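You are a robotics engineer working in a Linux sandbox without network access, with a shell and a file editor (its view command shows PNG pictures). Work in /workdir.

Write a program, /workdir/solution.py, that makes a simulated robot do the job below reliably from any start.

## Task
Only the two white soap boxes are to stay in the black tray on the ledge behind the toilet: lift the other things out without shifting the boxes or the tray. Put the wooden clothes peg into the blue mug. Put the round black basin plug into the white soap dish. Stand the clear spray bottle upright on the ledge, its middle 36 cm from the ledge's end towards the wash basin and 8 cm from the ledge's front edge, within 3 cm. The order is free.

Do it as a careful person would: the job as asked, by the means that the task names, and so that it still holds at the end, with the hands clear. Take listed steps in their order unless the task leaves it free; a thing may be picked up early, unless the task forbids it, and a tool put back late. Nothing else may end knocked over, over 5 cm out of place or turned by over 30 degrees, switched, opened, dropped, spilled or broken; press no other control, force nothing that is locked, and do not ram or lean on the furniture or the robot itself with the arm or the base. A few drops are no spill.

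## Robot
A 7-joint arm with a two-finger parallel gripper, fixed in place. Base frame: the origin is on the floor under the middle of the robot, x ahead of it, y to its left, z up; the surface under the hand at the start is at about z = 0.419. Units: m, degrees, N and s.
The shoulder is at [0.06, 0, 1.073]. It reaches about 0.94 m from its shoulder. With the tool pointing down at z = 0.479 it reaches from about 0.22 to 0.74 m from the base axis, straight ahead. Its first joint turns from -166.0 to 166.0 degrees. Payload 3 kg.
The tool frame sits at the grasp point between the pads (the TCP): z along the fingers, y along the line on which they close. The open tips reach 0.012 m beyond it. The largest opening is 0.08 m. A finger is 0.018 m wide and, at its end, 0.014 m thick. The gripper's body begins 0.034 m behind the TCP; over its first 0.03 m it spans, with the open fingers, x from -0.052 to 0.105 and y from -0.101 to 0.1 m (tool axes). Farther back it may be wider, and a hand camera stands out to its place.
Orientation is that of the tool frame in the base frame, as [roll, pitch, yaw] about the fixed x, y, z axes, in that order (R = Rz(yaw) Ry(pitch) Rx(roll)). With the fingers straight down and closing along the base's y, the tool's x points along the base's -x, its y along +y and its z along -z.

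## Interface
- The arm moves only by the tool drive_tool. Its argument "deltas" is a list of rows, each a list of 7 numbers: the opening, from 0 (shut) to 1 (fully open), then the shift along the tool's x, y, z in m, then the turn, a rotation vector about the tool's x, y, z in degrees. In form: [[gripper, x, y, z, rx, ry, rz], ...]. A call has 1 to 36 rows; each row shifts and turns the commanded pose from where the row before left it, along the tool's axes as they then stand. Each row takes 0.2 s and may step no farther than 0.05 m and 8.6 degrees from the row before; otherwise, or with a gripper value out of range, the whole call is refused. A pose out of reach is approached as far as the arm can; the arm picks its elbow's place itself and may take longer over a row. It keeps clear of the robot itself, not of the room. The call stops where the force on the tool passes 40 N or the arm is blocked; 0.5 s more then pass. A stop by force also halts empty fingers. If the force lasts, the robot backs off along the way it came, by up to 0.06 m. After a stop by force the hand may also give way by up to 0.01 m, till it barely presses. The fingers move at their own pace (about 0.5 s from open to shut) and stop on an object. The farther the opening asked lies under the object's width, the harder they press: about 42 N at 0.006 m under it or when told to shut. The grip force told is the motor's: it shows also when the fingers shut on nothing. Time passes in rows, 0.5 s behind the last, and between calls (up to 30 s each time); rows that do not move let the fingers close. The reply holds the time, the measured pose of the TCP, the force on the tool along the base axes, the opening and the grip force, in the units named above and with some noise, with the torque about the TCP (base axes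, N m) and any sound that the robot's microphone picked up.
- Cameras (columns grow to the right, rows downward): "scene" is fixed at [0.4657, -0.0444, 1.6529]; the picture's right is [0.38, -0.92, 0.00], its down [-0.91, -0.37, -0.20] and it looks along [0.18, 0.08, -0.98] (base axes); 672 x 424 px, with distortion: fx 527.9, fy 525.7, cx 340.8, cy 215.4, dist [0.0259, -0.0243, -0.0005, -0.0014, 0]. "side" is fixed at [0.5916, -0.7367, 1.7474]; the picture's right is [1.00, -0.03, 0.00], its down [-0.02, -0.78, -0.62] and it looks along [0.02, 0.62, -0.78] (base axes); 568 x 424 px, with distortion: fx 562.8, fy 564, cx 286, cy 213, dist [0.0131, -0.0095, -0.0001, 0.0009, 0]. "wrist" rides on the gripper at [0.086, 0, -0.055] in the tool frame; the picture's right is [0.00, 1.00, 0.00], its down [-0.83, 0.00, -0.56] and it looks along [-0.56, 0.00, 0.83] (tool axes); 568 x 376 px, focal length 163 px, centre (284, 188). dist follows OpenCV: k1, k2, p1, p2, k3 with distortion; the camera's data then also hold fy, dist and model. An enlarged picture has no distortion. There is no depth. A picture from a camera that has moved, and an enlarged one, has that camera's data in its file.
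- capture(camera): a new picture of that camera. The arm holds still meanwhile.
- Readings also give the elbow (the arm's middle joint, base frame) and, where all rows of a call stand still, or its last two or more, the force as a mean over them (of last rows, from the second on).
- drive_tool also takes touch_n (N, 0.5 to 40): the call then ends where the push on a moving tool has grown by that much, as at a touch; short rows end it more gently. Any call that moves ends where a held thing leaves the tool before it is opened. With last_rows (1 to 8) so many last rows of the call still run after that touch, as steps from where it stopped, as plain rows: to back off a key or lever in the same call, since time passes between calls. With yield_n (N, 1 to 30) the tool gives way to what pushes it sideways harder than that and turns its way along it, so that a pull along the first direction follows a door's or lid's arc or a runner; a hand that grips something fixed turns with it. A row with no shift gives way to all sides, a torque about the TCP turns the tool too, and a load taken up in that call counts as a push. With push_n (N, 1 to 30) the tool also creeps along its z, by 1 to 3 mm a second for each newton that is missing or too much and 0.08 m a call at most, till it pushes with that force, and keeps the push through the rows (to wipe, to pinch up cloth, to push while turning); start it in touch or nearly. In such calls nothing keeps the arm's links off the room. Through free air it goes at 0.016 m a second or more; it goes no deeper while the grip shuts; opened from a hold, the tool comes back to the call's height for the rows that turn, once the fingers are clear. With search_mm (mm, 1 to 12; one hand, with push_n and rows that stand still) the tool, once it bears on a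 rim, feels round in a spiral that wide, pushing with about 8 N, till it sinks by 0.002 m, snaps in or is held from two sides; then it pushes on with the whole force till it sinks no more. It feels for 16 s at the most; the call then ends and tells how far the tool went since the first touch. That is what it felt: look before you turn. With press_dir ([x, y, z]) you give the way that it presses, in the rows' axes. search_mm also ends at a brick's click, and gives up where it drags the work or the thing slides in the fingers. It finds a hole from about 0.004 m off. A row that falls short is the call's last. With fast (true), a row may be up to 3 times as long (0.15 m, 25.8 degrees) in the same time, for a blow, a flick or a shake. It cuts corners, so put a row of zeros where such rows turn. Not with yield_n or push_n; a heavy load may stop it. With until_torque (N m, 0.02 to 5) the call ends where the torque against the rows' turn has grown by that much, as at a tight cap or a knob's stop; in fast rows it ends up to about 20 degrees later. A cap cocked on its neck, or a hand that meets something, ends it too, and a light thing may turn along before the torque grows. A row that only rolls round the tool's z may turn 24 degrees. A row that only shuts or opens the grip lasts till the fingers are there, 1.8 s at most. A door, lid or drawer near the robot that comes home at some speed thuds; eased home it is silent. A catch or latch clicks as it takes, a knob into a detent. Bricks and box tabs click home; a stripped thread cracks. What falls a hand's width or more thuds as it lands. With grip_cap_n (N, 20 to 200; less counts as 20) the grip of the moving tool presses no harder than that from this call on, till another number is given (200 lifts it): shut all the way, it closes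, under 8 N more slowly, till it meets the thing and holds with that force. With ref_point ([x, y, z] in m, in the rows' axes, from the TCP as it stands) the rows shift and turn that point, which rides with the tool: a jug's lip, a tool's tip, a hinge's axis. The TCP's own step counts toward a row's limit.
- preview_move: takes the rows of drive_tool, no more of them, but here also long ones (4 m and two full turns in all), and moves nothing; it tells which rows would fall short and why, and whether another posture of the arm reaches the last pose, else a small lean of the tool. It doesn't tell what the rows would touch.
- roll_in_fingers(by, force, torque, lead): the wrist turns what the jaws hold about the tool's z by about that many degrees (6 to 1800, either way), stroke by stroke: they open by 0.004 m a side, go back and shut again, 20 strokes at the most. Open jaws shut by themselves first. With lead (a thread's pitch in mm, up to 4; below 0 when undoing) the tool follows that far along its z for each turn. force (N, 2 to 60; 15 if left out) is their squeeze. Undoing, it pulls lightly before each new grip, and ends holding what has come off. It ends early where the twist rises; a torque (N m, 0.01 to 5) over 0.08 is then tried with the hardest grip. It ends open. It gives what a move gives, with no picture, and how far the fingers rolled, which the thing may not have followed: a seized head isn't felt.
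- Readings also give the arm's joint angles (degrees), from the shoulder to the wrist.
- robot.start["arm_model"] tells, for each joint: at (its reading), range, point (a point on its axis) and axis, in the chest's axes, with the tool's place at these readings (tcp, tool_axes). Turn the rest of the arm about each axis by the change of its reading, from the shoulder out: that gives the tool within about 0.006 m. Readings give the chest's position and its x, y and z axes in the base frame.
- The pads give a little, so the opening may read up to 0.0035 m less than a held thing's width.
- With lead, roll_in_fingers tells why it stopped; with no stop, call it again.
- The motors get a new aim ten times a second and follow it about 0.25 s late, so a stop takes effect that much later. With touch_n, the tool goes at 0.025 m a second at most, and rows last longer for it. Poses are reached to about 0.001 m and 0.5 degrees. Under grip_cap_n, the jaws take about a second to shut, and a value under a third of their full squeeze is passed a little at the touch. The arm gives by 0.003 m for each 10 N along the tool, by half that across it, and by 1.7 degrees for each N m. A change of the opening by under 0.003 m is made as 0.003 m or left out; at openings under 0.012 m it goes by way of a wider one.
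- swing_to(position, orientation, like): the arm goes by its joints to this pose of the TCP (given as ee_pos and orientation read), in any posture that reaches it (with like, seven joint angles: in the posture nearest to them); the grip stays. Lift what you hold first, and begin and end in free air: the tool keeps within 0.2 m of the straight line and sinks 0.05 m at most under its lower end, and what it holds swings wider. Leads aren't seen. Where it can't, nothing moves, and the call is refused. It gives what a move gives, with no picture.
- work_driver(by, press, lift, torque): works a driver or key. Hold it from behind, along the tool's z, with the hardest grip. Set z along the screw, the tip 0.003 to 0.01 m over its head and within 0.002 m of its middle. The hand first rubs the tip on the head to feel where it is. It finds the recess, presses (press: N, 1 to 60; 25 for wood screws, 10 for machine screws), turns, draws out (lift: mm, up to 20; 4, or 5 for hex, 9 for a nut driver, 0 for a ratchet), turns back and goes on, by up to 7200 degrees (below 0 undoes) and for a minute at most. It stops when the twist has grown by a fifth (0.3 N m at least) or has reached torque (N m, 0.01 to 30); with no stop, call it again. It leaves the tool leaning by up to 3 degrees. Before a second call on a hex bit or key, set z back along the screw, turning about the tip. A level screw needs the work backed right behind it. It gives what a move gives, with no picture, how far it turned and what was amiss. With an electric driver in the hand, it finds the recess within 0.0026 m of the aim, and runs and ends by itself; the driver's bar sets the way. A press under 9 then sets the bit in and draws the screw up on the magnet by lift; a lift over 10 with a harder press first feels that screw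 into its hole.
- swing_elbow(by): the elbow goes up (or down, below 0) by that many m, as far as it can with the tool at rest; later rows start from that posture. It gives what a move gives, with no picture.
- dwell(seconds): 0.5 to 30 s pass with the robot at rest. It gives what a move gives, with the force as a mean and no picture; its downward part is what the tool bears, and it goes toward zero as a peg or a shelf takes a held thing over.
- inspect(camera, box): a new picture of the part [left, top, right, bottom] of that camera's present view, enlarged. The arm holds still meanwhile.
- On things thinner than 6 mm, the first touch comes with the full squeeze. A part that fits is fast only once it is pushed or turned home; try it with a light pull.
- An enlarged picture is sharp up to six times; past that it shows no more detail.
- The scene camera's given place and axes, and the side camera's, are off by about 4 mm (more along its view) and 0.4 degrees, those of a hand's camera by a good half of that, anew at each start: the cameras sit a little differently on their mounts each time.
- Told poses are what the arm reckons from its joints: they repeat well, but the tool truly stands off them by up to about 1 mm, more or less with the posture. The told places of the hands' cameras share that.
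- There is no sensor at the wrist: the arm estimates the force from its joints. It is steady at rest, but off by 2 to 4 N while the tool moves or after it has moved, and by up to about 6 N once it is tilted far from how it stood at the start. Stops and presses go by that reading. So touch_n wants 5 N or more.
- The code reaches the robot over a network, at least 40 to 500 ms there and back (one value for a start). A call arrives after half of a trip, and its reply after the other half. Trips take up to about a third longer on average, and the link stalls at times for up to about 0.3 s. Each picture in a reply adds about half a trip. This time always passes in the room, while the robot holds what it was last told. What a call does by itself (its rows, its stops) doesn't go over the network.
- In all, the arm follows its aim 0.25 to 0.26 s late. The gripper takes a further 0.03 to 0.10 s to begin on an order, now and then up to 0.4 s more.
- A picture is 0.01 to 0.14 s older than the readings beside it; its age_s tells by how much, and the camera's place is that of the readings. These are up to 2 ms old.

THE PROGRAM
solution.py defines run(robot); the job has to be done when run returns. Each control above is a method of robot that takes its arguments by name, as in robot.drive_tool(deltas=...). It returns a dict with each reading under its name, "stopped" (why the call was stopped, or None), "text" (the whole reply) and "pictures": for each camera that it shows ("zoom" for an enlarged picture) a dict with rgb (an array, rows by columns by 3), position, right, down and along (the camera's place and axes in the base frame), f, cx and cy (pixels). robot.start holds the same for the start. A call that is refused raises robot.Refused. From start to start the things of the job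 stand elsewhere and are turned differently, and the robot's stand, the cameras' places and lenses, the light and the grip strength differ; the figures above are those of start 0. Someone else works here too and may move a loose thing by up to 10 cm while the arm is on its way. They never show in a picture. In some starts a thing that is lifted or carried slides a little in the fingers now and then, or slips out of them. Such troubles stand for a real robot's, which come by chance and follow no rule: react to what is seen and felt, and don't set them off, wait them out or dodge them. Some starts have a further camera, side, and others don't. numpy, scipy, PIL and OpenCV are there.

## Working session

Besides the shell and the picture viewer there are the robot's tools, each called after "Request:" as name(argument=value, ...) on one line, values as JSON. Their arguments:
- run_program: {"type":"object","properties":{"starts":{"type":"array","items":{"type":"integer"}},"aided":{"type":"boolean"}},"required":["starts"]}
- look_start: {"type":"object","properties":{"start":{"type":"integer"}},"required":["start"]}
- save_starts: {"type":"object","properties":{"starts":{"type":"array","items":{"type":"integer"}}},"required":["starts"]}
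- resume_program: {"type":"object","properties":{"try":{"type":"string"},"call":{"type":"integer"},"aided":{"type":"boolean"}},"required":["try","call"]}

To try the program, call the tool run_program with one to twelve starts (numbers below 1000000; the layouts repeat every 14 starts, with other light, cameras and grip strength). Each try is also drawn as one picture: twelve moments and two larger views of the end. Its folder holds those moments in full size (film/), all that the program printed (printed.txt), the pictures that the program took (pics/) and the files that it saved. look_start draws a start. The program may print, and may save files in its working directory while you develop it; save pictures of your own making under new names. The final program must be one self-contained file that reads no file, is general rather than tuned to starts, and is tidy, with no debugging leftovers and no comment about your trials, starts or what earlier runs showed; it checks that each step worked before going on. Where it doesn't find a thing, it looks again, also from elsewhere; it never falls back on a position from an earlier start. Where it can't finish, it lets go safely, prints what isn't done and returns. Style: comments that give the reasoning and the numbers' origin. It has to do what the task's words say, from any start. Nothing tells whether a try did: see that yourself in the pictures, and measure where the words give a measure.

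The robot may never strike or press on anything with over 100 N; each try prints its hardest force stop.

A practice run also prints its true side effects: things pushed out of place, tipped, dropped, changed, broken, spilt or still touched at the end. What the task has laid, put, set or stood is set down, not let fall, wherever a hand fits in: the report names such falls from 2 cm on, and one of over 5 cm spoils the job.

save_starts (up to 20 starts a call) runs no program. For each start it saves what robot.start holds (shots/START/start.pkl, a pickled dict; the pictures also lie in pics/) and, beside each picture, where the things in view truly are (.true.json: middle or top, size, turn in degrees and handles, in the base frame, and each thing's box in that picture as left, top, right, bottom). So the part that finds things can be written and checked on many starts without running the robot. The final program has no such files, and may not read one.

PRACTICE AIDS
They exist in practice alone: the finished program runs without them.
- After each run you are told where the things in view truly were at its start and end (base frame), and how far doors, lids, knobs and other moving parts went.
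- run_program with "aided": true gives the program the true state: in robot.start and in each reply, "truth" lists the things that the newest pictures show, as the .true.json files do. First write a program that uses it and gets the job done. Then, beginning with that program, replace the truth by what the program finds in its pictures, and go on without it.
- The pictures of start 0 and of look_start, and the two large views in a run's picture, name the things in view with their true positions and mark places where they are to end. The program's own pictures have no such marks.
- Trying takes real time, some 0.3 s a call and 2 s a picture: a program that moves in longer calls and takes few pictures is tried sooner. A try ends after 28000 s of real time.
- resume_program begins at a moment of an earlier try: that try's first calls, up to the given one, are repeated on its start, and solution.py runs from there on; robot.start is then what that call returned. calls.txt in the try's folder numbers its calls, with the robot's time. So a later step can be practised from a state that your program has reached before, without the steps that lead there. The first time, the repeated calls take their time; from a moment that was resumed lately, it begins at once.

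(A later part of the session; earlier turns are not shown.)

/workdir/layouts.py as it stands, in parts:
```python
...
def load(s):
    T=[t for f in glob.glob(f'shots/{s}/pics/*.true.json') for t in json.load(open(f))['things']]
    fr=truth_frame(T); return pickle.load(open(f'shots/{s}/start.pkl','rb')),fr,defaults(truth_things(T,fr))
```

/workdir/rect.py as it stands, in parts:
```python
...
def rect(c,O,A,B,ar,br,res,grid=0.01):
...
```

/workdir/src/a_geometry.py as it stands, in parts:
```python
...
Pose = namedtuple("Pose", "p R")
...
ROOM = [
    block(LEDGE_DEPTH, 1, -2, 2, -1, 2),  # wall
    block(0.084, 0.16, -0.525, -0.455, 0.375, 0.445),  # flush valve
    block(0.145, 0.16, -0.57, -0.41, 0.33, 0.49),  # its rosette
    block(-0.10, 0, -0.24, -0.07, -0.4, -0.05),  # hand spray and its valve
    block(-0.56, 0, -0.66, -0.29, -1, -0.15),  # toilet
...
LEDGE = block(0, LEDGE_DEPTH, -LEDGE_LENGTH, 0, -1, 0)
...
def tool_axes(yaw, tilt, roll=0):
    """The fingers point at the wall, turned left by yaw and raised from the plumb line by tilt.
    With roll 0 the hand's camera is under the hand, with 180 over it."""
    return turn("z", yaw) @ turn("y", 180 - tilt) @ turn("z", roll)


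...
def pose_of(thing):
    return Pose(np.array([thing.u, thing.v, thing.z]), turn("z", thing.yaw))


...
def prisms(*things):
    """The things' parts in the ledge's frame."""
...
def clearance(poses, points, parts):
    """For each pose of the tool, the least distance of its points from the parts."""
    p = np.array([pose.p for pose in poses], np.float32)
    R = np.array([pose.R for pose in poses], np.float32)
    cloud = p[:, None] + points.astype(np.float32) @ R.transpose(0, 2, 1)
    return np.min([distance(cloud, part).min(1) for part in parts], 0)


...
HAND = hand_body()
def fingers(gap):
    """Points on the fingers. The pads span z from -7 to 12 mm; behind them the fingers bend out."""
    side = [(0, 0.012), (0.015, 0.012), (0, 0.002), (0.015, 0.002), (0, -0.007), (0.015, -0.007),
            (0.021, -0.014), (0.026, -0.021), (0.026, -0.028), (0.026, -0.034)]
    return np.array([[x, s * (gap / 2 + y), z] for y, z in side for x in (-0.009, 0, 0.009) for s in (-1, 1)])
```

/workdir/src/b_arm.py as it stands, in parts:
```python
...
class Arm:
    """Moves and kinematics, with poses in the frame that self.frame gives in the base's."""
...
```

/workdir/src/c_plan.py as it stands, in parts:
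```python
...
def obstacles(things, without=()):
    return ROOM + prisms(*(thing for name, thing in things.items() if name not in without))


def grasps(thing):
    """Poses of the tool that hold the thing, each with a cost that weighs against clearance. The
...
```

```bash
cd /workdir; cat src/b_arm.py; cat src/c_plan.py; cat layouts.py; cat t_plan.py
```

```text
# ------------------------------------------------------------------------------------------------
# The arm
# ------------------------------------------------------------------------------------------------

# The step from each joint to the next with all joints at zero, read off robot.start["arm_model"].
# The joints turn about z and y by turns.
LINKS = np.array([[0, 0, 0], [0, 0, 0], [0.0825, 0, 0.316], [-0.0825, 0, 0.384], [0, 0, 0],
                  [-0.088, 0, 0], [0, 0, 0.207]])
FULL_GAP = 0.08


class Setback(Exception):
    """A step didn't work; the job goes on with a new look at everything."""


class Arm:
    """Moves and kinematics, with poses in the frame that self.frame gives in the base's."""

    def __init__(self, robot):
        self.robot = robot
        self.reading = robot.start
        self.frame = Pose(np.zeros(3), np.eye(3))
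        self.gap = FULL_GAP  # the opening that the fingers were last told
        model = robot.start["arm_model"]
        self.low, self.high = np.array(model["range"]).T
        self.shoulder_in_base = np.add(robot.start["chest position"], model["point"][0])

    @property
    def shoulder(self):
        return relative(self.frame, Pose(self.shoulder_in_base, np.eye(3)))

    @property
    def pose(self):
        R = Rotation.from_euler("xyz", self.reading["orientation"], degrees=True).as_matrix()
        return relative(self.frame, Pose(np.array(self.reading["ee_pos"]), R))

    @property
    def joints(self):
        return np.array(self.reading["joint angles"])

    def forward(self, q):
        """For rows of joint angles: the tool's places and axes, and the joints' places and axes."""
        p, R = np.tile(self.shoulder.p, (len(q), 1)), np.tile(self.shoulder.R, (len(q), 1, 1))
        places, axes = [], []
        for i, link in enumerate(LINKS):
            places.append(p)
            axes.append(R[:, :, 1 if i % 2 else 2])
            R = R @ turn("y" if i % 2 else "z", q[:, i])
            p = p + R @ link
        return p, R, np.stack(places, 1), np.stack(axes, 1)

    def postures(self, pose):
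        """The joint angles that reach a pose. Given the last joint, the rest follows in closed form."""
        p, R = relative(self.shoulder, pose)
        q7 = np.arange(self.low[6], self.high[6], 2.0)
        R6 = R @ turn("z", -q7)
        wrist = p - R @ LINKS[6] - R6 @ LINKS[5]
        back = -np.einsum("nji,nj->ni", R6, wrist)  # from the wrist to the shoulder, in link 6's axes
        upper, fore = np.linalg.norm(LINKS[2]), np.linalg.norm(LINKS[3])
        crook = np.arcsin(LINKS[2, 0] / upper) - np.arcsin(LINKS[3, 0] / fore)  # q4 at full stretch
        found = []
        with np.errstate(invalid="ignore"):
            q4 = np.degrees(crook + np.arccos(((back ** 2).sum(1) - upper ** 2 - fore ** 2) / (2 * upper * fore)))
            back4 = -turn("y", -q4) @ LINKS[2] - LINKS[3]  # the same in link 4's axes
            roll = np.degrees(np.arcsin(-back[:, 1] / back4[:, 0]))
        for q5 in (roll, 180 - roll):
            q6 = np.degrees(np.arctan2(back4[:, 0] * np.cos(np.radians(q5)), back4[:, 2])
                            - np.arctan2(back[:, 0], back[:, 2]))
            R3 = R6 @ turn("y", -q6) @ turn("z", -q5) @ turn("y", -q4)
            q123 = np.degrees([np.arctan2(R3[:, 1, 2], R3[:, 0, 2]), np.arccos(np.clip(R3[:, 2, 2], -1, 1)),
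                               np.arctan2(R3[:, 2, 1], -R3[:, 2, 0])])
            found.append(np.c_[q123.T, q4, wrap(q5), wrap(q6), q7])
        q = np.vstack(found)
        q = q[np.isfinite(q).all(1)]
        return q[self.play(q) > 0]

    def play(self, q):
        """Degrees to the nearest joint limit; a stretched elbow (q4 = 27) counts as one."""
        return np.minimum(np.minimum(q - self.low, self.high - q).min(-1), q[..., 3] - 27)

    def link_clearance(self, q, parts):
        """Least distance of the elbow, forearm and wrist, taken as balls, from the parts."""
        _, _, places, axes = self.forward(q)
        elbow, wrist, sideways = places[:, 3], places[:, 5], axes[:, 5]
        crank = wrist + 0.085 * sideways  # the forearm holds the wrist from one side
        balls = np.stack([elbow, (elbow + wrist) / 2, crank - 0.1 * axes[:, 4], crank, wrist], 1)
        radii = np.array([0.11, 0.08, 0.05, 0.06, 0.068])
        return np.min([(distance(balls, part) - radii).min(1) for part in parts], 0)

    def follow(self, q, poses, parts):
        """Foresee rows from each posture in q: the controller takes the least joint motion.
        Gives the last postures and the least play on the way, with 2 mm of the links' clearance
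        counted as a degree."""
        q, worst = q.copy(), np.full(len(q), np.inf)
        for pose in poses:
            for _ in range(2):
                p, R, places, axes = self.forward(q)
                twist = pose.R @ R.transpose(0, 2, 1)
                error = np.c_[pose.p - p, (twist - twist.transpose(0, 2, 1))[:, [2, 0, 1], [1, 2, 0]] / 2]
                Jt = np.concatenate([np.cross(axes, p[:, None] - places), axes], 2)
                step = Jt @ np.linalg.solve(Jt.transpose(0, 2, 1) @ Jt + 1e-5 * np.eye(6), error[..., None])
                q += np.degrees(step[..., 0])
            worst = np.min([worst, self.play(q), (self.link_clearance(q, parts) - 0.005) / 0.002], 0)
            worst[np.linalg.norm(error[:, :3], axis=1) > 0.004] = -np.inf
        return q, worst

    def drive(self, rows, **options):
        self.reading = self.robot.drive_tool(deltas=rows, **options)
        return self.reading["stopped"]

    def move(self, goal, step=0.03, **options):
        """Go straight to a pose, a step a row. Gives the reason if the call was stopped."""
        for _ in range(6):  # a call has 36 rows at most, and one that falls short ends it
            poses = [self.pose] + between(self.pose, goal, step, 6)[:36]
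            steps = [relative(a, b) for a, b in zip(poses, poses[1:])]
            stopped = self.drive([[self.gap / FULL_GAP, *s.p, *Rotation.from_matrix(s.R).as_rotvec(degrees=True)]
                                  for s in steps], **options)
            if stopped or self.is_at(goal):
                return stopped
        return "the arm falls short"

    def is_at(self, goal):
        return np.linalg.norm(self.pose.p - goal.p) < 0.002 and angle_between(self.pose.R, goal.R) < 1.2

    def go(self, *path, **options):
        """Go along a path that should be free. One call a leg, so that no corner is cut."""
        for goal in path:
            stopped = self.move(goal, **options)
            if stopped:
                raise Setback(f"the hand was stopped on its way ({stopped})")

    def set_gap(self, gap, **options):
        self.gap = gap
        self.drive([[gap / FULL_GAP, 0, 0, 0, 0, 0, 0]] * 3, **options)
        return self.reading["width"]

    def swing(self, goal, parts):
        """Change to another posture along straight lines in joint space that clear the parts."""
        start = self.joints
        stand = Prism(*self.shoulder.p[:2], 0.26, 0.26, 0.26, -1, 0.17)  # the robot's own pedestal

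        def line(a, b, degrees):
            return np.linspace(a, b, 2 + int(np.abs(b - a).max() / degrees))

        def room(q):
            poses = [Pose(*pair) for pair in zip(*self.forward(q)[:2])]
            hand = clearance(poses, np.vstack([HAND[::5], fingers(self.gap)[::3]]), parts + [stand])
            return min(hand.min(), self.link_clearance(q, parts).min())

        # 4 cm to spare, or nearly as much as the two ends have. Failing that, the way leads through
        # a posture with the upper arm raised, which draws the hand up and away from the wall.
        wanted = min(0.04, 0.8 * room(np.array([start, goal])))
        middle = (start + goal) / 2
        ways = [[start, goal]] + [[start, np.clip(middle + [0, -rise, 0, fold, 0, 0, 0], self.low + 5, self.high - 5), goal]
                                  for rise, fold in product((12, 25, 40, 55), (0, 15, 30, -15))]
        for way in ways:
            if room(np.vstack([line(a, b, 3) for a, b in zip(way, way[1:])])) >= wanted:
                break
        else:
            raise Setback("no free way to the next posture")
        # In hops of 50 degrees swing_to has no cause to leave the line that was checked.
        for q in np.vstack([line(a, b, 50)[1:] for a, b in zip(way, way[1:])]):
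            p, R, _, _ = self.forward(q[None])
            p, R = absolute(self.frame, Pose(p[0], R[0]))
            try:
                self.reading = self.robot.swing_to(position=p, like=q,
                                                   orientation=Rotation.from_matrix(R).as_euler("xyz", degrees=True))
            except self.robot.Refused as refusal:
                raise Setback(f"a swing was refused ({refusal})") from None
            if self.reading["stopped"] or np.abs(self.joints - q).max() > 25:
                raise Setback("a swing ended in another posture")


# ------------------------------------------------------------------------------------------------
# Choosing grasps, releases and the ways between them
# ------------------------------------------------------------------------------------------------

# Width at the grasp, and the openings to come with and to let go with. They are kept small where
# the fingers have to pass between the soap boxes or come out of the mug.
Jaws = namedtuple("Jaws", "width open loose")
JAWS = {"peg": Jaws(0.014, 0.027, 0.021), "plug": Jaws(0.020, 0.034, 0.030),
        "bottle": Jaws(0.048, 0.076, 0.070)}

AMPLE = 0.012  # clearance past which more is no better: several times the error of sight and arm
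LEAST = 0.003  # clearance under which nothing is tried
PLAY = 5  # degrees that a foreseen posture has to keep from the joints' limits

Option = namedtuple("Option", "score room pose way_out")  # way_out: from the pose to free air
Plan = namedtuple("Plan", "room posture approach carry retreat")


def obstacles(things, without=()):
    return ROOM + prisms(*(thing for name, thing in things.items() if name not in without))


def grasps(thing):
    """Poses of the tool that hold the thing, each with a cost that weighs against clearance. The
    fingers always close level, so that the grip doesn't tip it."""
    foot = pose_of(thing).p
    if thing.kind == "peg":
        # By one end, so that it can hang into the mug; rather the jaws' end, which doesn't give.
        for end, tilt in product((0, 180), range(10, 50, 5)):
            R = tool_axes(thing.yaw + end, tilt)
            lowest_corner = (fingers(0) @ R[2]).min()
            yield (Pose(foot + turn("z", thing.yaw + end) @ [-0.022, 0, 0.0015 - lowest_corner], R),
                   1e-4 * abs(tilt - 35) + (0.002 if end else 0))
    elif thing.kind == "plug":
        # By its knob, with the fingertips just clear of the disc.
        for yaw, tilt in product(range(-90, 91, 5), range(5, 45, 5)):
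            yield backed(Pose(foot + 0.027 * UP, tool_axes(yaw, tilt)), 0.001), 2e-5 * abs(yaw) + 5e-5 * abs(tilt - 20)
    else:
        # By its body, over its centre of mass and well under the trigger. The pads' middle is
        # 2.5 mm beyond the TCP.
        for yaw, tilt, roll in product(range(-45, 46, 5), range(65, 95, 5), (0, 180)):
            yield backed(Pose(foot + 0.105 * UP, tool_axes(yaw, tilt, roll)), 0.0025), 2e-5 * abs(yaw)


def releases(kind, held, things, spot):
    """Poses of the tool that put down a thing whose pose in the tool's frame is held, with costs."""
    if kind == "peg":
        # The peg is as long as the mug is wide, so it has to go in end first: with the hand rolled
        # over, it hangs almost plumb. The lower its end gets, the better.
        mug = things["mug"]
        ends = carried(held, np.array([[-0.036, 0, 0.005], [0.036, 0, 0.005]]))
        for yaw, tilt, depth in product(range(-60, 61, 10), range(15, 55, 5), (-0.005, 0.002, 0.008)):
            R = tool_axes(yaw, tilt, 180)
            hanging = ends @ R.T
            low_end = hanging[np.argmin(hanging[:, 2])]
            p = [mug.u, mug.v, MUG_HEIGHT - depth] - 0.25 * low_end * [1, 1, 0]
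            yield Pose(p, R), 0.25 * (p[2] + low_end[2]) - 0.007 + 2e-5 * abs(yaw)
        return
    if kind == "plug":
        dish = things["dish"]  # its floor is 35 mm longer than the plug is wide
        feet = [(carried(pose_of(dish), np.array([x, 0, DISH_FLOOR])), 0.15 * abs(x)) for x in (0, -0.012, 0.012)]
    else:
        feet = [(np.r_[spot, 0], 0)]
    upright = held.R.T  # the tool's axes when the thing stands upright at yaw 0
    heading = np.degrees(np.arctan2(upright[1, 2], upright[0, 2]))
    for (foot, cost), yaw in product(feet, range(-90, 91, 5)):
        R = turn("z", yaw - heading) @ upright
        yield Pose(foot - R @ held.p, R), cost + 2e-5 * abs(yaw)


class Planner:
    """Plans how to move one thing among the others as they were last seen."""

    def __init__(self, arm, things, name, spot=None):
        self.arm, self.things, self.name, self.spot = arm, things, name, spot
        self.jaws = JAWS[name]
        self.others = obstacles(things, [name])
        self.body = mantle(SHAPES[name], 0.007)

    def room(self, poses, gap, own=()):
        """Clearance of the hand. The fingertips may come down to the ledge and up to the thing."""
        return np.minimum(clearance(poses, HAND, self.others + [LEDGE, *own]),
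                          clearance(poses, fingers(gap), self.others))

    def ranked(self, candidates, gap, own=(), held=None):
        """The candidates that the arm reaches, best first, each with its best way out."""
        poses, costs = map(list, zip(*candidates))
        room = self.room(poses, gap, own)
        if self.name == "peg" and held:
            room = np.minimum(room, clearance(poses, carried(held, self.body), self.others))
        options = []
        for i in np.argsort(costs - np.minimum(room, AMPLE)):
            if len(options) == 24 or room[i] < LEAST:
                break
            play = self.arm.play(self.arm.postures(poses[i])).max(initial=0)
            if play < PLAY:
                continue
            # The way up is also that of the thing; the empty hand may instead leave backwards.
            up, back = 0.05 * UP, -0.055 * poses[i].R[:, 2]
            rising, leaving = (self.room([shifted(poses[i], share * way) for share in (0.25, 0.5, 1)], gap).min()
                               for way in (up, back))
            way_out = back if self.name == "bottle" or leaving > rising else up
            least = min(room[i], rising, leaving if way_out is back else np.inf)
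            score = min(least, AMPLE) - costs[i] - 2e-4 * max(0, 18 - play)
            options.append(Option(score, least, poses[i], way_out))
        return sorted((o for o in options if o.room >= LEAST), key=lambda o: -o.score)

    def stand_off(self, option, own):
        """The poses from an option out to where the arm has room to swing."""
        near = shifted(option.pose, option.way_out)
        best = None
        for back, up in sorted(product((0.03, 0.06, 0.09, 0.12), (0, 0.03, 0.06, 0.1)), key=sum):
            far = shifted(near, [-back, 0, up])
            room = self.room(between(near, far, 0.015, 7), self.jaws.open, own)
            rank = (min(room.min(), option.room), min(room[-1], 0.045))
            if best is None or rank > best[0]:
                best = rank, far
        return [option.pose, near, best[1]]

    def carry(self, start, release, held):
        """The poses from start to a release: low and over the ledge, as far as there is room, so
        that a thing that slips out doesn't fall far."""
        load = carried(held, self.body)
        points = np.vstack([HAND[::2], fingers(self.jaws.width), load])
        rim = MUG_HEIGHT + 0.015 if self.name == "peg" else 0

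        def raised(pose, height):
            return shifted(pose, UP * max(0, height - carried(pose, load)[:, 2].min()))

        # A half turn of the hand may go either way round.
        (yaw0, pitch0, roll0), (yaw1, pitch1, roll1) = (Rotation.from_matrix(pose.R).as_euler("ZYZ", degrees=True)
                                                        for pose in (start, release))
        roll = wrap(roll1 - roll0)
        middles = [tool_axes(yaw0 + wrap(yaw1 - yaw0) / 2, 180 - (pitch0 + pitch1) / 2, roll0 + r / 2)
                   for r in ([roll] if abs(roll) < 90 else [roll, roll - 360 * np.sign(roll)])]
        lanes = sorted(product((0.015, 0.03, 0.052, 0.075, 0.11, 0.16), (None, 0.06, 0.04, 0.02, -0.02)),
                       key=lambda lane: lane[0] + (0 if lane[1] is None else 0.002 + 20 * (0.06 - lane[1]) ** 2))
        for middle in middles:
            best = LEAST, None
            for height, u in lanes:
                a, d = raised(start, height), raised(release, max(height, rim))
                b, c = (pose if u is None else shifted(pose, [min(0, u - pose.p[0]), 0, 0]) for pose in (a, d))
                path = [a, b, Pose((b.p + c.p) / 2, middle), c, d]
                room = clearance(along(path, 0.02, 10), points, self.others + [LEDGE]).min()
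                if room > best[0] + 0.001:
                    best = room, path
                if room >= 0.9 * AMPLE:
                    break
            if best[1]:
                yield best[1] + [release]

    def deliveries(self, start, held):
        """Ways to put the held thing down and leave it, best first: (option, carry, retreat)."""
        for option in self.ranked(releases(self.name, held, self.things, self.spot), self.jaws.loose, held=held)[:8]:
            own = [] if self.name == "peg" else prisms(standing(self.name, absolute(option.pose, held)))
            retreat = self.stand_off(option, own)[1:]
            for carry in self.carry(start, option.pose, held):
                yield option, carry, retreat

    def delivery(self, held):
        """The best delivery from where the arm now is, or None."""
        for option, carry, retreat in self.deliveries(self.arm.pose, held):
            if self.arm.follow(self.arm.joints[None], along([self.arm.pose] + carry + retreat), self.others)[1][0] > 0:
                return Plan(option.room, None, [], carry, retreat)
        return None

    def plan(self):
        """The best way through the whole move that one posture of the arm can follow, or None."""
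        thing = self.things[self.name]
        own = prisms(thing)
        best, best_score, tilts = None, -np.inf, []
        for grasp in self.ranked(grasps(thing), self.jaws.open, own):
            tilt = round(grasp.pose.R[2, 2], 2), round(grasp.pose.R[2, 0], 2)
            if grasp.score <= best_score or tilts.count(tilt) == 2:
                continue
            tilts.append(tilt)
            approach = self.stand_off(grasp, own)[::-1]
            first = self.arm.postures(approach[0])
            at_grasp, play = self.arm.follow(first, along(approach), self.others)
            first, at_grasp, play = (x[play > PLAY] for x in (first, at_grasp, play))
            if not len(first):
                continue
            for release, carry, retreat in self.deliveries(grasp.pose, relative(grasp.pose, pose_of(thing))):
                if min(grasp.score, release.score) <= best_score:
                    break
                least = np.minimum(play, self.arm.follow(at_grasp, along([grasp.pose] + carry + retreat), self.others)[1])
                # Of the postures with play enough, the one nearest to the present posture.
                i = np.argmax(np.minimum(least, 18) - 0.02 * np.abs(first - self.arm.joints).max(1))
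                score = min(grasp.score, release.score) - 2e-4 * max(0, 12 - least[i])
                if least[i] > PLAY and score > best_score:
                    best_score = score + 5e-4  # searching on for less than that isn't worth while
                    best = Plan(min(grasp.room, release.room), first[i], approach, carry, retreat)
        return best


def standing(kind, pose):
    """A thing at a pose, taken as upright."""
    return Thing(kind, *pose.p, np.degrees(np.arctan2(pose.R[1, 0], pose.R[0, 0])))

import json,glob,pickle
def truth_things(T,frame):
    out={}
    fy=np.degrees(np.arctan2(frame.R[1,0],frame.R[0,0]))
    for t in T:
        n=t['name']
        if 'yaw' not in t or 'centre' not in t: continue
        p=frame.R.T@(np.array(t['centre'])-frame.p); yaw=wrap(t['yaw']-fy); z=t['foot_top_z'][0]-.589
        d=turn('z',yaw)
        if n=='clothes peg': q=p+d@[0,.004,0]; out['peg']=Thing('peg',q[0],q[1],z,yaw)
        if n=='mug': q=p-d@[.0185,0,0]; out['mug']=Thing('mug',q[0],q[1],z,yaw)
        if n=='plain spray bottle': out['bottle']=Thing('bottle',p[0],p[1],z,wrap(yaw+180))
        if n=='basin plug': out['plug']=Thing('plug',p[0],p[1],z,0.)
        if n=='soap dish': out['dish']=Thing('dish',p[0],p[1],z,yaw)
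        if n=='tray': out['tray']=Thing('tray',p[0],p[1],z,wrap(yaw+90))
        if n=='dispenser lid': out['dispenser']=Thing('dispenser',p[0],p[1],0,yaw)
        if n=='soap box': out['box1' if p[1]>-.135 else 'box2']=Thing('box',p[0],p[1],z,yaw)
    return out
def truth_frame(T):
    t=[t for t in T if t['name']=='toilet ledge'][0]; R=turn('z',t['yaw']+90.)
    return Pose(np.array(t['top'])-R@[.08,-.46,0],R)
def defaults(th):
    return {'tray':Thing('tray',.059,-.133,0,0.),'box1':Thing('box',.042,-.068,.004,0.),'box2':Thing('box',.042,-.202,.004,0.),
      'dispenser':Thing('dispenser',.09,min(-.694,th['mug'].v-.125),0,-125.)}|th
def load(s):
    T=[t for f in glob.glob(f'shots/{s}/pics/*.true.json') for t in json.load(open(f))['things']]
    fr=truth_frame(T); return pickle.load(open(f'shots/{s}/start.pkl','rb')),fr,defaults(truth_things(T,fr))
import sys,time,types
exec(''.join(open(f).read() for f in ['src/a_geometry.py','src/b_arm.py','src/c_plan.py','layouts.py']))
np.set_printoptions(precision=3,suppress=True,linewidth=200)
def eul(p):
    a=Rotation.from_matrix(p.R).as_euler('ZYZ',degrees=True); return '(%.0f,%.0f,%.0f)'%(a[0],180-a[1],a[2])
def show(tag,arm,th,name,spot=None):
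    t=time.time(); P=Planner(arm,th,name,spot); pl=P.plan()
    if pl is None: print('  ',tag,'NONE %.1fs'%(time.time()-t)); return
    play=arm.follow(pl.posture[None],along(pl.approach+pl.carry+pl.retreat),P.others)[1][0]
    print('  ',tag,'room %.1f play %.0f'%(pl.room*1000,play),'g',eul(pl.approach[-1]),'off',pl.approach[0].p,'lane',pl.carry[1].p[[0,2]],'rel',eul(pl.carry[-1]),pl.carry[-1].p,pl.posture.round(),'%.1fs'%(time.time()-t))
for s in map(int,sys.argv[1:]):
    st,fr,th=load(s); arm=Arm(types.SimpleNamespace(start=st)); arm.frame=fr
    print(s,{k:np.round(th[k][1:],3).tolist() for k in('dish','mug','dispenser')})
    show('peg',arm,th,'peg'); del th['peg']
    show('bottle',arm,th,'bottle',BOTTLE_GOAL)
    show('plug/tray',arm,th,'plug')
    for spot in [(.08,-.36),(.088,-.35),(.11,-.31)]:
        show(f'plug/{spot}',arm,th|{'bottle':Thing('bottle',*spot,0,70.)},'plug')
```

```bash
cd /workdir; cat > t_dbg.py <<'E'
import sys,time,types
exec(''.join(open(f).read() for f in ['src/a_geometry.py','src/b_arm.py','src/c_plan.py','layouts.py']))
np.set_printoptions(precision=4,suppress=True,linewidth=200)
st,fr,th=load(0); arm=Arm(types.SimpleNamespace(start=st)); arm.frame=fr
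print(th)
for pose,c in grasps(th['peg']):
    a=Rotation.from_matrix(pose.R).as_euler('ZYZ',degrees=True)
    print(a.round(),pose.p)
    for n in th:
        print('   ',n,clearance([pose],HAND,prisms(th[n])),clearance([pose],fingers(.027),prisms(th[n])),end='')
    print('\n   room',[ (clearance([pose],HAND,[r])[0]).round(3) for r in ROOM+[LEDGE]])
E
python t_dbg.py | head -30
```

```text
{'tray': Thing(kind='tray', u=0.059, v=-0.133, z=0, yaw=0.0), 'box1': Thing(kind='box', u=0.042, v=-0.068, z=0.004, yaw=0.0), 'box2': Thing(kind='box', u=0.042, v=-0.202, z=0.004, yaw=0.0), 'dispenser': Thing(kind='dispenser', u=0.09, v=-0.694, z=0, yaw=-125.0), 'peg': Thing(kind='peg', u=np.float64(0.03200000000000003), v=np.float64(-0.13500000000000004), z=0.0040000000000000036, yaw=np.float64(0.0)), 'mug': Thing(kind='mug', u=np.float64(0.07649999999999997), v=np.float64(-0.549), z=0.0, yaw=np.float64(0.0)), 'bottle': Thing(kind='bottle', u=np.float64(0.122), v=np.float64(-0.050000000000000044), z=0.0040000000000000036, yaw=np.float64(70.0)), 'plug': Thing(kind='plug', u=np.float64(0.11199999999999999), v=np.float64(-0.13500000000000004), z=0.0040000000000000036, yaw=0.0), 'dish': Thing(kind='dish', u=np.float64(0.06699999999999995), v=np.float64(-0.44900000000000007), z=0.0, yaw=np.float64(0.0))}
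[  0. 170.   0.] [ 0.01   -0.135   0.0189]
    tray [0.0355] [0.0325]    box1 [0.0138] [-0.]    box2 [0.0138] [-0.]    dispenser [0.4005] [0.4636]    peg [0.0368] [0.0065]    mug [0.2774] [0.3405]    bottle [0.0742] [0.0918]    plug [0.0625] [0.059]    dish [0.17] [0.2304]
   room [np.float32(0.107), np.float32(0.307), np.float32(0.28), np.float32(0.099), np.float32(0.206), np.float32(0.22), np.float32(0.26), np.float32(0.713), np.float32(0.051)]
[  0. 165.   0.] [ 0.01   -0.135   0.0194]
    tray [0.0338] [0.032]    box1 [0.0139] [0.0001]    box2 [0.0136] [0.0001]    dispenser [0.4011] [0.4639]    peg [0.036] [0.0065]    mug [0.278] [0.3408]    bottle [0.0775] [0.091]    plug [0.0688] [0.0582]    dish [0.1704] [0.2306]
   room [np.float32(0.111), np.float32(0.317), np.float32(0.287), np.float32(0.092), np.float32(0.205), np.float32(0.22), np.float32(0.261), np.float32(0.713), np.float32(0.05)]
[  0. 160.   0.] [ 0.01   -0.135   0.0199]
    tray [0.031] [0.0315]    box1 [0.0138] [0.0015]    box2 [0.0134] [0.0015]    dispenser [0.4016] [0.4642]    peg [0.035] [0.0065]    mug [0.2786] [0.3411]    bottle [0.0809] [0.0904]    plug [0.075] [0.0575]    dish [0.1708] [0.2307]
   room [np.float32(0.117), np.float32(0.326), np.float32(0.294), np.float32(0.083), np.float32(0.203), np.float32(0.22), np.float32(0.261), np.float32(0.713), np.float32(0.049)]
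[  0. 155.   0.] [ 0.01   -0.135   0.0202]
    tray [0.028] [0.0304]    box1 [0.013] [0.0012]    box2 [0.013] [0.0012]    dispenser [0.4023] [0.4646]    peg [0.034] [0.0065]    mug [0.2792] [0.3415]    bottle [0.0843] [0.0898]    plug [0.0811] [0.0569]    dish [0.1711] [0.2309]
   room [np.float32(0.122), np.float32(0.332), np.float32(0.302), np.float32(0.074), np.float32(0.201), np.float32(0.22), np.float32(0.261), np.float32(0.713), np.float32(0.048)]
[  0. 150.   0.] [ 0.01   -0.135   0.0204]
    tray [0.0249] [0.0293]    box1 [0.0122] [0.0006]    box2 [0.0122] [0.0006]    dispenser [0.4029] [0.4649]    peg [0.0329] [0.0065]    mug [0.2799] [0.3418]    bottle [0.0877] [0.0893]    plug [0.0849] [0.0564]    dish [0.1714] [0.231]
   room [np.float32(0.127), np.float32(0.338), np.float32(0.31), np.float32(0.065), np.float32(0.199), np.float32(0.22), np.float32(0.262), np.float32(0.713), np.float32(0.047)]
[  0. 145.   0.] [ 0.01   -0.135   0.0205]
    tray [0.0216] [0.0276]    box1 [0.0117] [-0.0003]    box2 [0.0117] [-0.0003]    dispenser [0.4036] [0.4653]    peg [0.0317] [0.0065]    mug [0.2807] [0.3422]    bottle [0.0912] [0.0889]    plug [0.0877] [0.0561]    dish [0.1717] [0.2312]
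   room [np.float32(0.133), np.float32(0.346), np.float32(0.32), np.float32(0.055), np.float32(0.196), np.float32(0.22), np.float32(0.263), np.float32(0.713), np.float32(0.045)]
[  0. 140.   0.] [ 0.01   -0.135   0.0205]
    tray [0.0182] [0.0258]    box1 [0.0116] [-0.0005]    box2 [0.0116] [-0.0005]    dispenser [0.4043] [0.4656]    peg [0.0304] [0.0065]    mug [0.2814] [0.3426]    bottle [0.0946] [0.0886]    plug [0.0903] [0.0559]    dish [0.1719] [0.2313]
   room [np.float32(0.139), np.float32(0.354), np.float32(0.33), np.float32(0.046), np.float32(0.193), np.float32(0.22), np.float32(0.264), np.float32(0.713), np.float32(0.043)]
[  0. 135.   0.] [ 0.01   -0.135   0.0203]
    tray [0.0146] [0.0235]    box1 [0.0119] [0.0008]    box2 [0.0119] [0.0008]    dispenser [0.405] [0.4659]    peg [0.0291] [0.0065]    mug [0.2822] [0.3429]    bottle [0.0979] [0.0884]    plug [0.0927] [0.0558]    dish [0.1721] [0.2314]
   room [np.float32(0.145), np.float32(0.363), np.float32(0.339), np.float32(0.037), np.float32(0.189), np.float32(0.22), np.float32(0.265), np.float32(0.713), np.float32(0.041)]
[180. 170.   0.] [ 0.054  -0.135   0.0189]
    tray [0.0347] [0.0746]    box1 [0.0109] [-0.]    box2 [0.0109] [-0.]    dispenser [0.392] [0.458]    peg [0.0368] [0.0065]    mug [0.2718] [0.3356]    bottle [-0.0107] [0.046]    plug [0.0275] [0.0191]    dish [0.1688] [0.2299]
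   room [np.float32(-0.015), np.float32(0.283), np.float32(0.236), np.float32(0.113), np.float32(0.216), np.float32(0.223), np.float32(0.265), np.float32(0.71), np.float32(0.049)]
[180. 165.   0.] [ 0.054  -0.135   0.0194]
    tray [0.026] [0.0737]    box1 [0.0091] [-0.0006]    box2 [0.0091] [-0.0006]    dispenser [0.3919] [0.4579]    peg [0.036] [0.0065]    mug [0.2718] [0.3355]    bottle [-0.0157] [0.044]    plug [0.0245] [0.0193]    dish [0.1686] [0.2299]
```

View /workdir/start0/pics/000_scene.png

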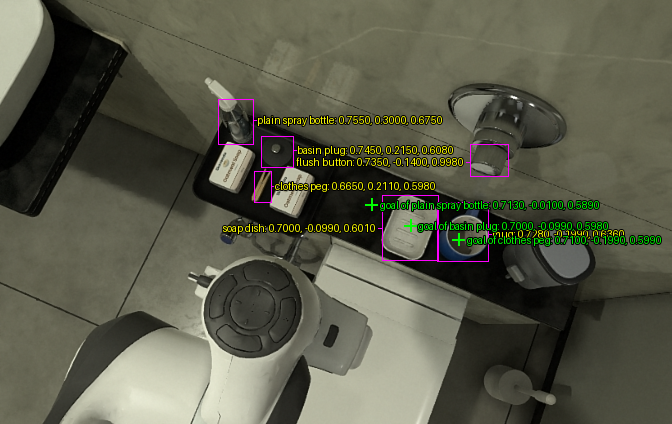

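```bash
cd /workdir; ls -t v | head -40; ls runs; cat lib0.py rect.py grid.py
```

```text
a.png
b.png
002_start2
003_start2
004_start2
005_start14
006_start0
007_start0
import numpy as np, cv2, pickle
from scipy.spatial.transform import Rotation as Rot
np.set_printoptions(precision=4,suppress=True,linewidth=200)
def rot(r): return Rot.from_euler('xyz',r['orientation'],degrees=True).as_matrix()
def proj(c,P):
    P=np.atleast_2d(P)-c['position']
    z=P@c['along']; x=P@c['right']/z; y=P@c['down']/z
    if c.get('dist') is not None:
        k1,k2,p1,p2,k3=c['dist']; r2=x*x+y*y; g=1+k1*r2+k2*r2**2+k3*r2**3
        x,y=x*g+2*p1*x*y+p2*(r2+2*x*x), y*g+p1*(r2+2*y*y)+2*p2*x*y
    return np.stack([c['f']*x+c['cx'],c.get('fy',c['f'])*y+c['cy']],1)
def rows_to(p0,R0,p1,R1,g,step=0.04,turn=7):
    rv=Rot.from_matrix(R0.T@R1).as_rotvec()
    n=max(1,int(np.ceil(max(np.linalg.norm(p1-p0)/step,np.degrees(np.linalg.norm(rv))/turn))))
    rows=[];R=R0
    for i in range(n):
        rows.append([g,*map(float,R.T@(p1-p0)/n),*map(float,np.degrees(rv/n))])
        R=R@Rot.from_rotvec(rv/n).as_matrix()
    return rows
def tool(yaw,tilt):
    return Rot.from_euler('z',yaw,degrees=True).as_matrix()@Rot.from_euler('y',-tilt,degrees=True).as_matrix()@np.diag([-1.,1,-1])
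class A:
    def __init__(s,robot): s.robot=robot; s.r=robot.start
    def go(s,p,R,g=1,**k):
        s.r=s.robot.drive_tool(deltas=rows_to(np.array(s.r['ee_pos']),rot(s.r),np.array(p,float),R,g),**k)
        print('go',np.array(p),'->',s.r['ee_pos'],s.r['orientation'],s.r['stopped'],s.r['joint angles'],s.r['time'],list(s.r.get('pictures',{})))
        return s.r
    def zoom(s,cam,P,half,name):
        c=s.robot.start['pictures'][cam] if cam!='wrist' else s.robot.capture(camera='wrist')['pictures']['wrist']
        u,v=proj(c,P)[0]
        H,W=c['rgb'].shape[:2]
        b=[int(max(0,u-half)),int(max(0,v-half*.7)),int(min(W,u+half)),int(min(H,v+half*.7))]
        r=s.robot.inspect(camera=cam,box=b)
        z=r['pictures']['zoom']; print(name,b,z['rgb'].shape,{k:v for k,v in z.items() if k!='rgb'},r.get('time'))
        pickle.dump(z,open(name+'.pkl','wb'))
        return r
from lib0 import *
def rect(c,O,A,B,ar,br,res,grid=0.01):
    a=np.arange(ar[0],ar[1],res); b=np.arange(br[0],br[1],res)
    P=O+a[None,:,None]*A+b[:,None,None]*B
    uv=proj(c,P.reshape(-1,3)).reshape(len(b),len(a),2).astype(np.float32)
    im=cv2.remap(c['rgb'],uv[...,0],uv[...,1],cv2.INTER_CUBIC)[...,::-1].copy()
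    if grid:
      ov=im.copy()
      for g in np.arange(np.ceil(ar[0]/grid),ar[1]/grid):
        x=int(round((g*grid-ar[0])/res)); cv2.line(ov,(x,0),(x,len(b)),(0,0,255) if g==0 else (0,255,255),1)
        if g%2==0: cv2.putText(im,'%d'%(g*grid*1000),(x-10,12),0,0.4,(255,0,255),1)
      for g in np.arange(np.ceil(br[0]/grid),br[1]/grid):
        y=int(round((g*grid-br[0])/res)); cv2.line(ov,(0,y),(len(a),y),(0,0,255) if g==0 else (0,255,255),1)
        if g%2==0: cv2.putText(im,'%d'%(g*grid*1000),(0,y+4),0,0.4,(255,0,255),1)
      im=cv2.addWeighted(im,.75,ov,.25,0)
    return im
if __name__=='__main__':
    d='runs/004_start2/'
    c=pickle.load(open(d+'h0.pkl','rb')); p,R,_=pickle.load(open(d+'h0_pose.pkl','rb'))
    print(R.T@(c['position']-p))
    a=rect(c,p,R[:,1],R[:,2],(-.13,.13),(-.2,.03),0.0003)
    c=pickle.load(open(d+'h180.pkl','rb')); p,R,_=pickle.load(open(d+'h180_pose.pkl','rb'))
    print(R.T@(c['position']-p))
    b=rect(c,p,R[:,0],R[:,2],(-.1,.13),(-.2,.03),0.0003)
    cv2.imwrite('v/a.png',np.hstack([a,b]))
import sys,cv2,numpy as np
out=sys.argv[1]; n=int(sys.argv[2]); ims=[cv2.imread(f) for f in sys.argv[3:]]
H=max(i.shape[0] for i in ims); W=max(i.shape[1] for i in ims)
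cs=[]
for i,f in zip(ims,sys.argv[3:]):
    c=np.zeros((H,W,3),np.uint8); c[:i.shape[0],:i.shape[1]]=i; cv2.putText(c,f[-28:],(3,14),0,0.45,(0,255,255),1); cs.append(c)
while len(cs)%n: cs.append(np.zeros_like(cs[0]))
cv2.imwrite(out,np.vstack([np.hstack(cs[i:i+n]) for i in range(0,len(cs),n)]))
```

```bash
cd /workdir; ls runs/004_start2 runs/003_start2 runs/005_start14 | head -80; cat > t_dbg.py <<'E'
from rect import *
d='runs/004_start2/'
c=pickle.load(open(d+'h0.pkl','rb')); p,R,w=pickle.load(open(d+'h0_pose.pkl','rb')); print(w,R.T@(c['position']-p))
a=rect(c,p,R[:,1],R[:,2],(-.08,.08),(-.06,.03),0.00012,grid=.005)
cv2.imwrite('v/a.png',a)
E
python t_dbg.py
```

```text
runs/003_start2:
bottle.pkl
calls.txt
film
film.png
hand.pkl
hand45.pkl
pics
plug.pkl
plugside.pkl
printed.txt
solution.py
tray.pkl
w1.pkl
w2.pkl
w3.pkl

runs/004_start2:
calls.txt
film
film.png
h0.pkl
h0_pose.pkl
h0s.pkl
h180.pkl
h180_pose.pkl
h180c.pkl
h180c_pose.pkl
h180cs.pkl
h180s.pkl
h270.pkl
h270_pose.pkl
h270s.pkl
h90.pkl
h90_pose.pkl
h90s.pkl
pics
printed.txt
solution.py
wf.pkl

runs/005_start14:
bottle.pkl
calls.txt
dish.pkl
disp.pkl
film
film.png
flush.pkl
head.pkl
mug.pkl
pics
printed.txt
solution.py
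wb.pkl
wm.pkl
wp.pkl
[-72.5, -63.4, 72.2, 154.7, 163.8, 48.1, -110.0] [-0.5317 -0.0095 -0.1012]
```

View /workdir/v/a.png

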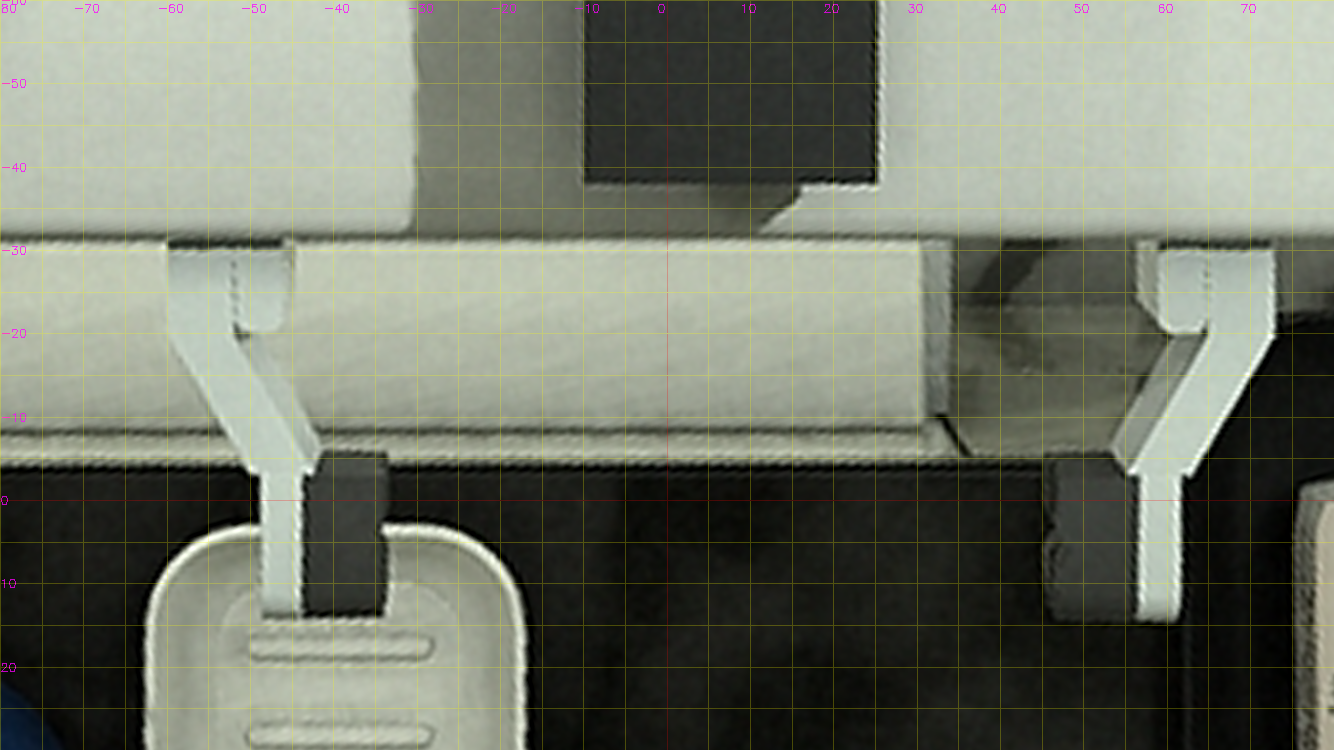

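```bash
cd /workdir; python - <<'E'
import re
s=open('src/a_geometry.py').read()
s=s.replace('''    side = [(0, 0.012), (0.015, 0.012), (0, 0.002), (0.015, 0.002), (0, -0.007), (0.015, -0.007),
            (0.021, -0.014), (0.026, -0.021), (0.026, -0.028), (0.026, -0.034)]''','''    side = [(0, 0.012), (0.014, 0.012), (0, 0.003), (0.014, 0.003), (0, -0.007), (0.016, -0.006),
            (0.0184, -0.010), (0.0208, -0.014), (0.0232, -0.018), (0.0256, -0.022), (0.0256, -0.028),
            (0.0256, -0.034)]''')
open('src/a_geometry.py','w').write(s)
E
cat > t_dbg.py <<'E'
import sys,time,types
exec(''.join(open(f).read() for f in ['src/a_geometry.py','src/b_arm.py','src/c_plan.py','layouts.py']))
np.set_printoptions(precision=1,suppress=True,linewidth=200)
st,fr,th=load(0); arm=Arm(types.SimpleNamespace(start=st)); arm.frame=fr
thing=th['peg']; foot=pose_of(thing).p
oth=obstacles(th,['peg'])
for gap in (.022,.024,.027):
  for x in (-.018,-.022,-.026):
    out=[]
    for tilt in range(0,65,5):
        R=tool_axes(0,tilt); f=fingers(0)@R.T; low=f[np.argmin(f[:,2])]
        pose=Pose(foot+[x-low[0],0,.0015-low[2]],R)
        out.append('%d:%.1f/%.0f'%(tilt,1000*clearance([pose],fingers(gap),oth)[0],1000*clearance([pose],HAND,oth)[0]))
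    print(gap,x,' '.join(out))
import pickle,cv2
ims=[pickle.load(open(f,'rb'))['rgb'][...,::-1] for f in ['runs/005_start14/wp.pkl','runs/003_start2/tray.pkl']]
cv2.imwrite('v/a.png',cv2.resize(ims[0],None,fx=2,fy=2)); cv2.imwrite('v/b.png',cv2.resize(ims[1],None,fx=2,fy=2))
E
python t_dbg.py; python grid.py v/c.png 1 v/a.png v/b.png
```

```text
0.022 -0.018 0:1.5/14 5:1.4/12 10:1.0/11 15:0.3/10 20:-0.6/11 25:-0.6/11 30:0.1/11 35:0.5/10 40:-0.6/10 45:0.6/10 50:1.9/11 55:1.8/7 60:2.2/3
0.022 -0.022 0:1.5/14 5:1.4/12 10:1.0/12 15:0.3/12 20:-0.5/12 25:1.1/12 30:1.4/12 35:0.5/11 40:1.6/12 45:2.3/14 50:1.9/11 55:2.8/7 60:4.6/3
0.022 -0.026 0:1.5/14 5:1.4/13 10:1.0/13 15:0.3/13 20:1.8/13 25:1.8/13 30:1.5/13 35:2.6/14 40:2.7/15 45:2.5/14 50:3.6/11 55:5.2/7 60:6.7/3
0.024 -0.018 0:0.8/14 5:0.8/12 10:0.8/11 15:0.3/10 20:-0.6/11 25:-1.6/11 30:-0.6/11 35:0.5/10 40:-0.7/10 45:0.0/10 50:1.0/11 55:0.8/7 60:1.3/3
0.024 -0.022 0:0.8/14 5:0.8/12 10:0.8/12 15:0.3/12 20:-0.6/12 25:0.6/12 30:0.8/12 35:0.5/11 40:1.0/12 45:1.6/14 50:1.0/11 55:2.0/7 60:3.7/3
0.024 -0.026 0:0.8/14 5:0.8/13 10:0.8/13 15:0.3/13 20:0.8/13 25:0.8/13 30:0.8/13 35:1.7/14 40:2.2/15 45:1.8/14 50:2.9/11 55:4.4/7 60:6.0/3
0.027 -0.018 0:-0.7/14 5:-0.7/12 10:-0.7/11 15:-0.7/10 20:-0.7/11 25:-1.7/11 30:-1.0/11 35:-0.7/10 40:-0.7/10 45:-0.7/10 50:0.2/11 55:-0.5/7 60:0.0/3
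0.027 -0.022 0:-0.7/14 5:-0.7/12 10:-0.7/12 15:-0.7/12 20:-0.7/12 25:-0.7/12 30:-0.7/12 35:-0.7/11 40:-0.3/12 45:1.4/14 50:0.6/11 55:1.0/7 60:2.3/3
0.027 -0.026 0:-0.7/14 5:-0.7/13 10:-0.7/13 15:-0.7/13 20:-0.7/13 25:-0.7/13 30:-0.7/13 35:0.7/14 40:1.7/15 45:1.4/14 50:1.9/11 55:3.2/7 60:4.7/3
```

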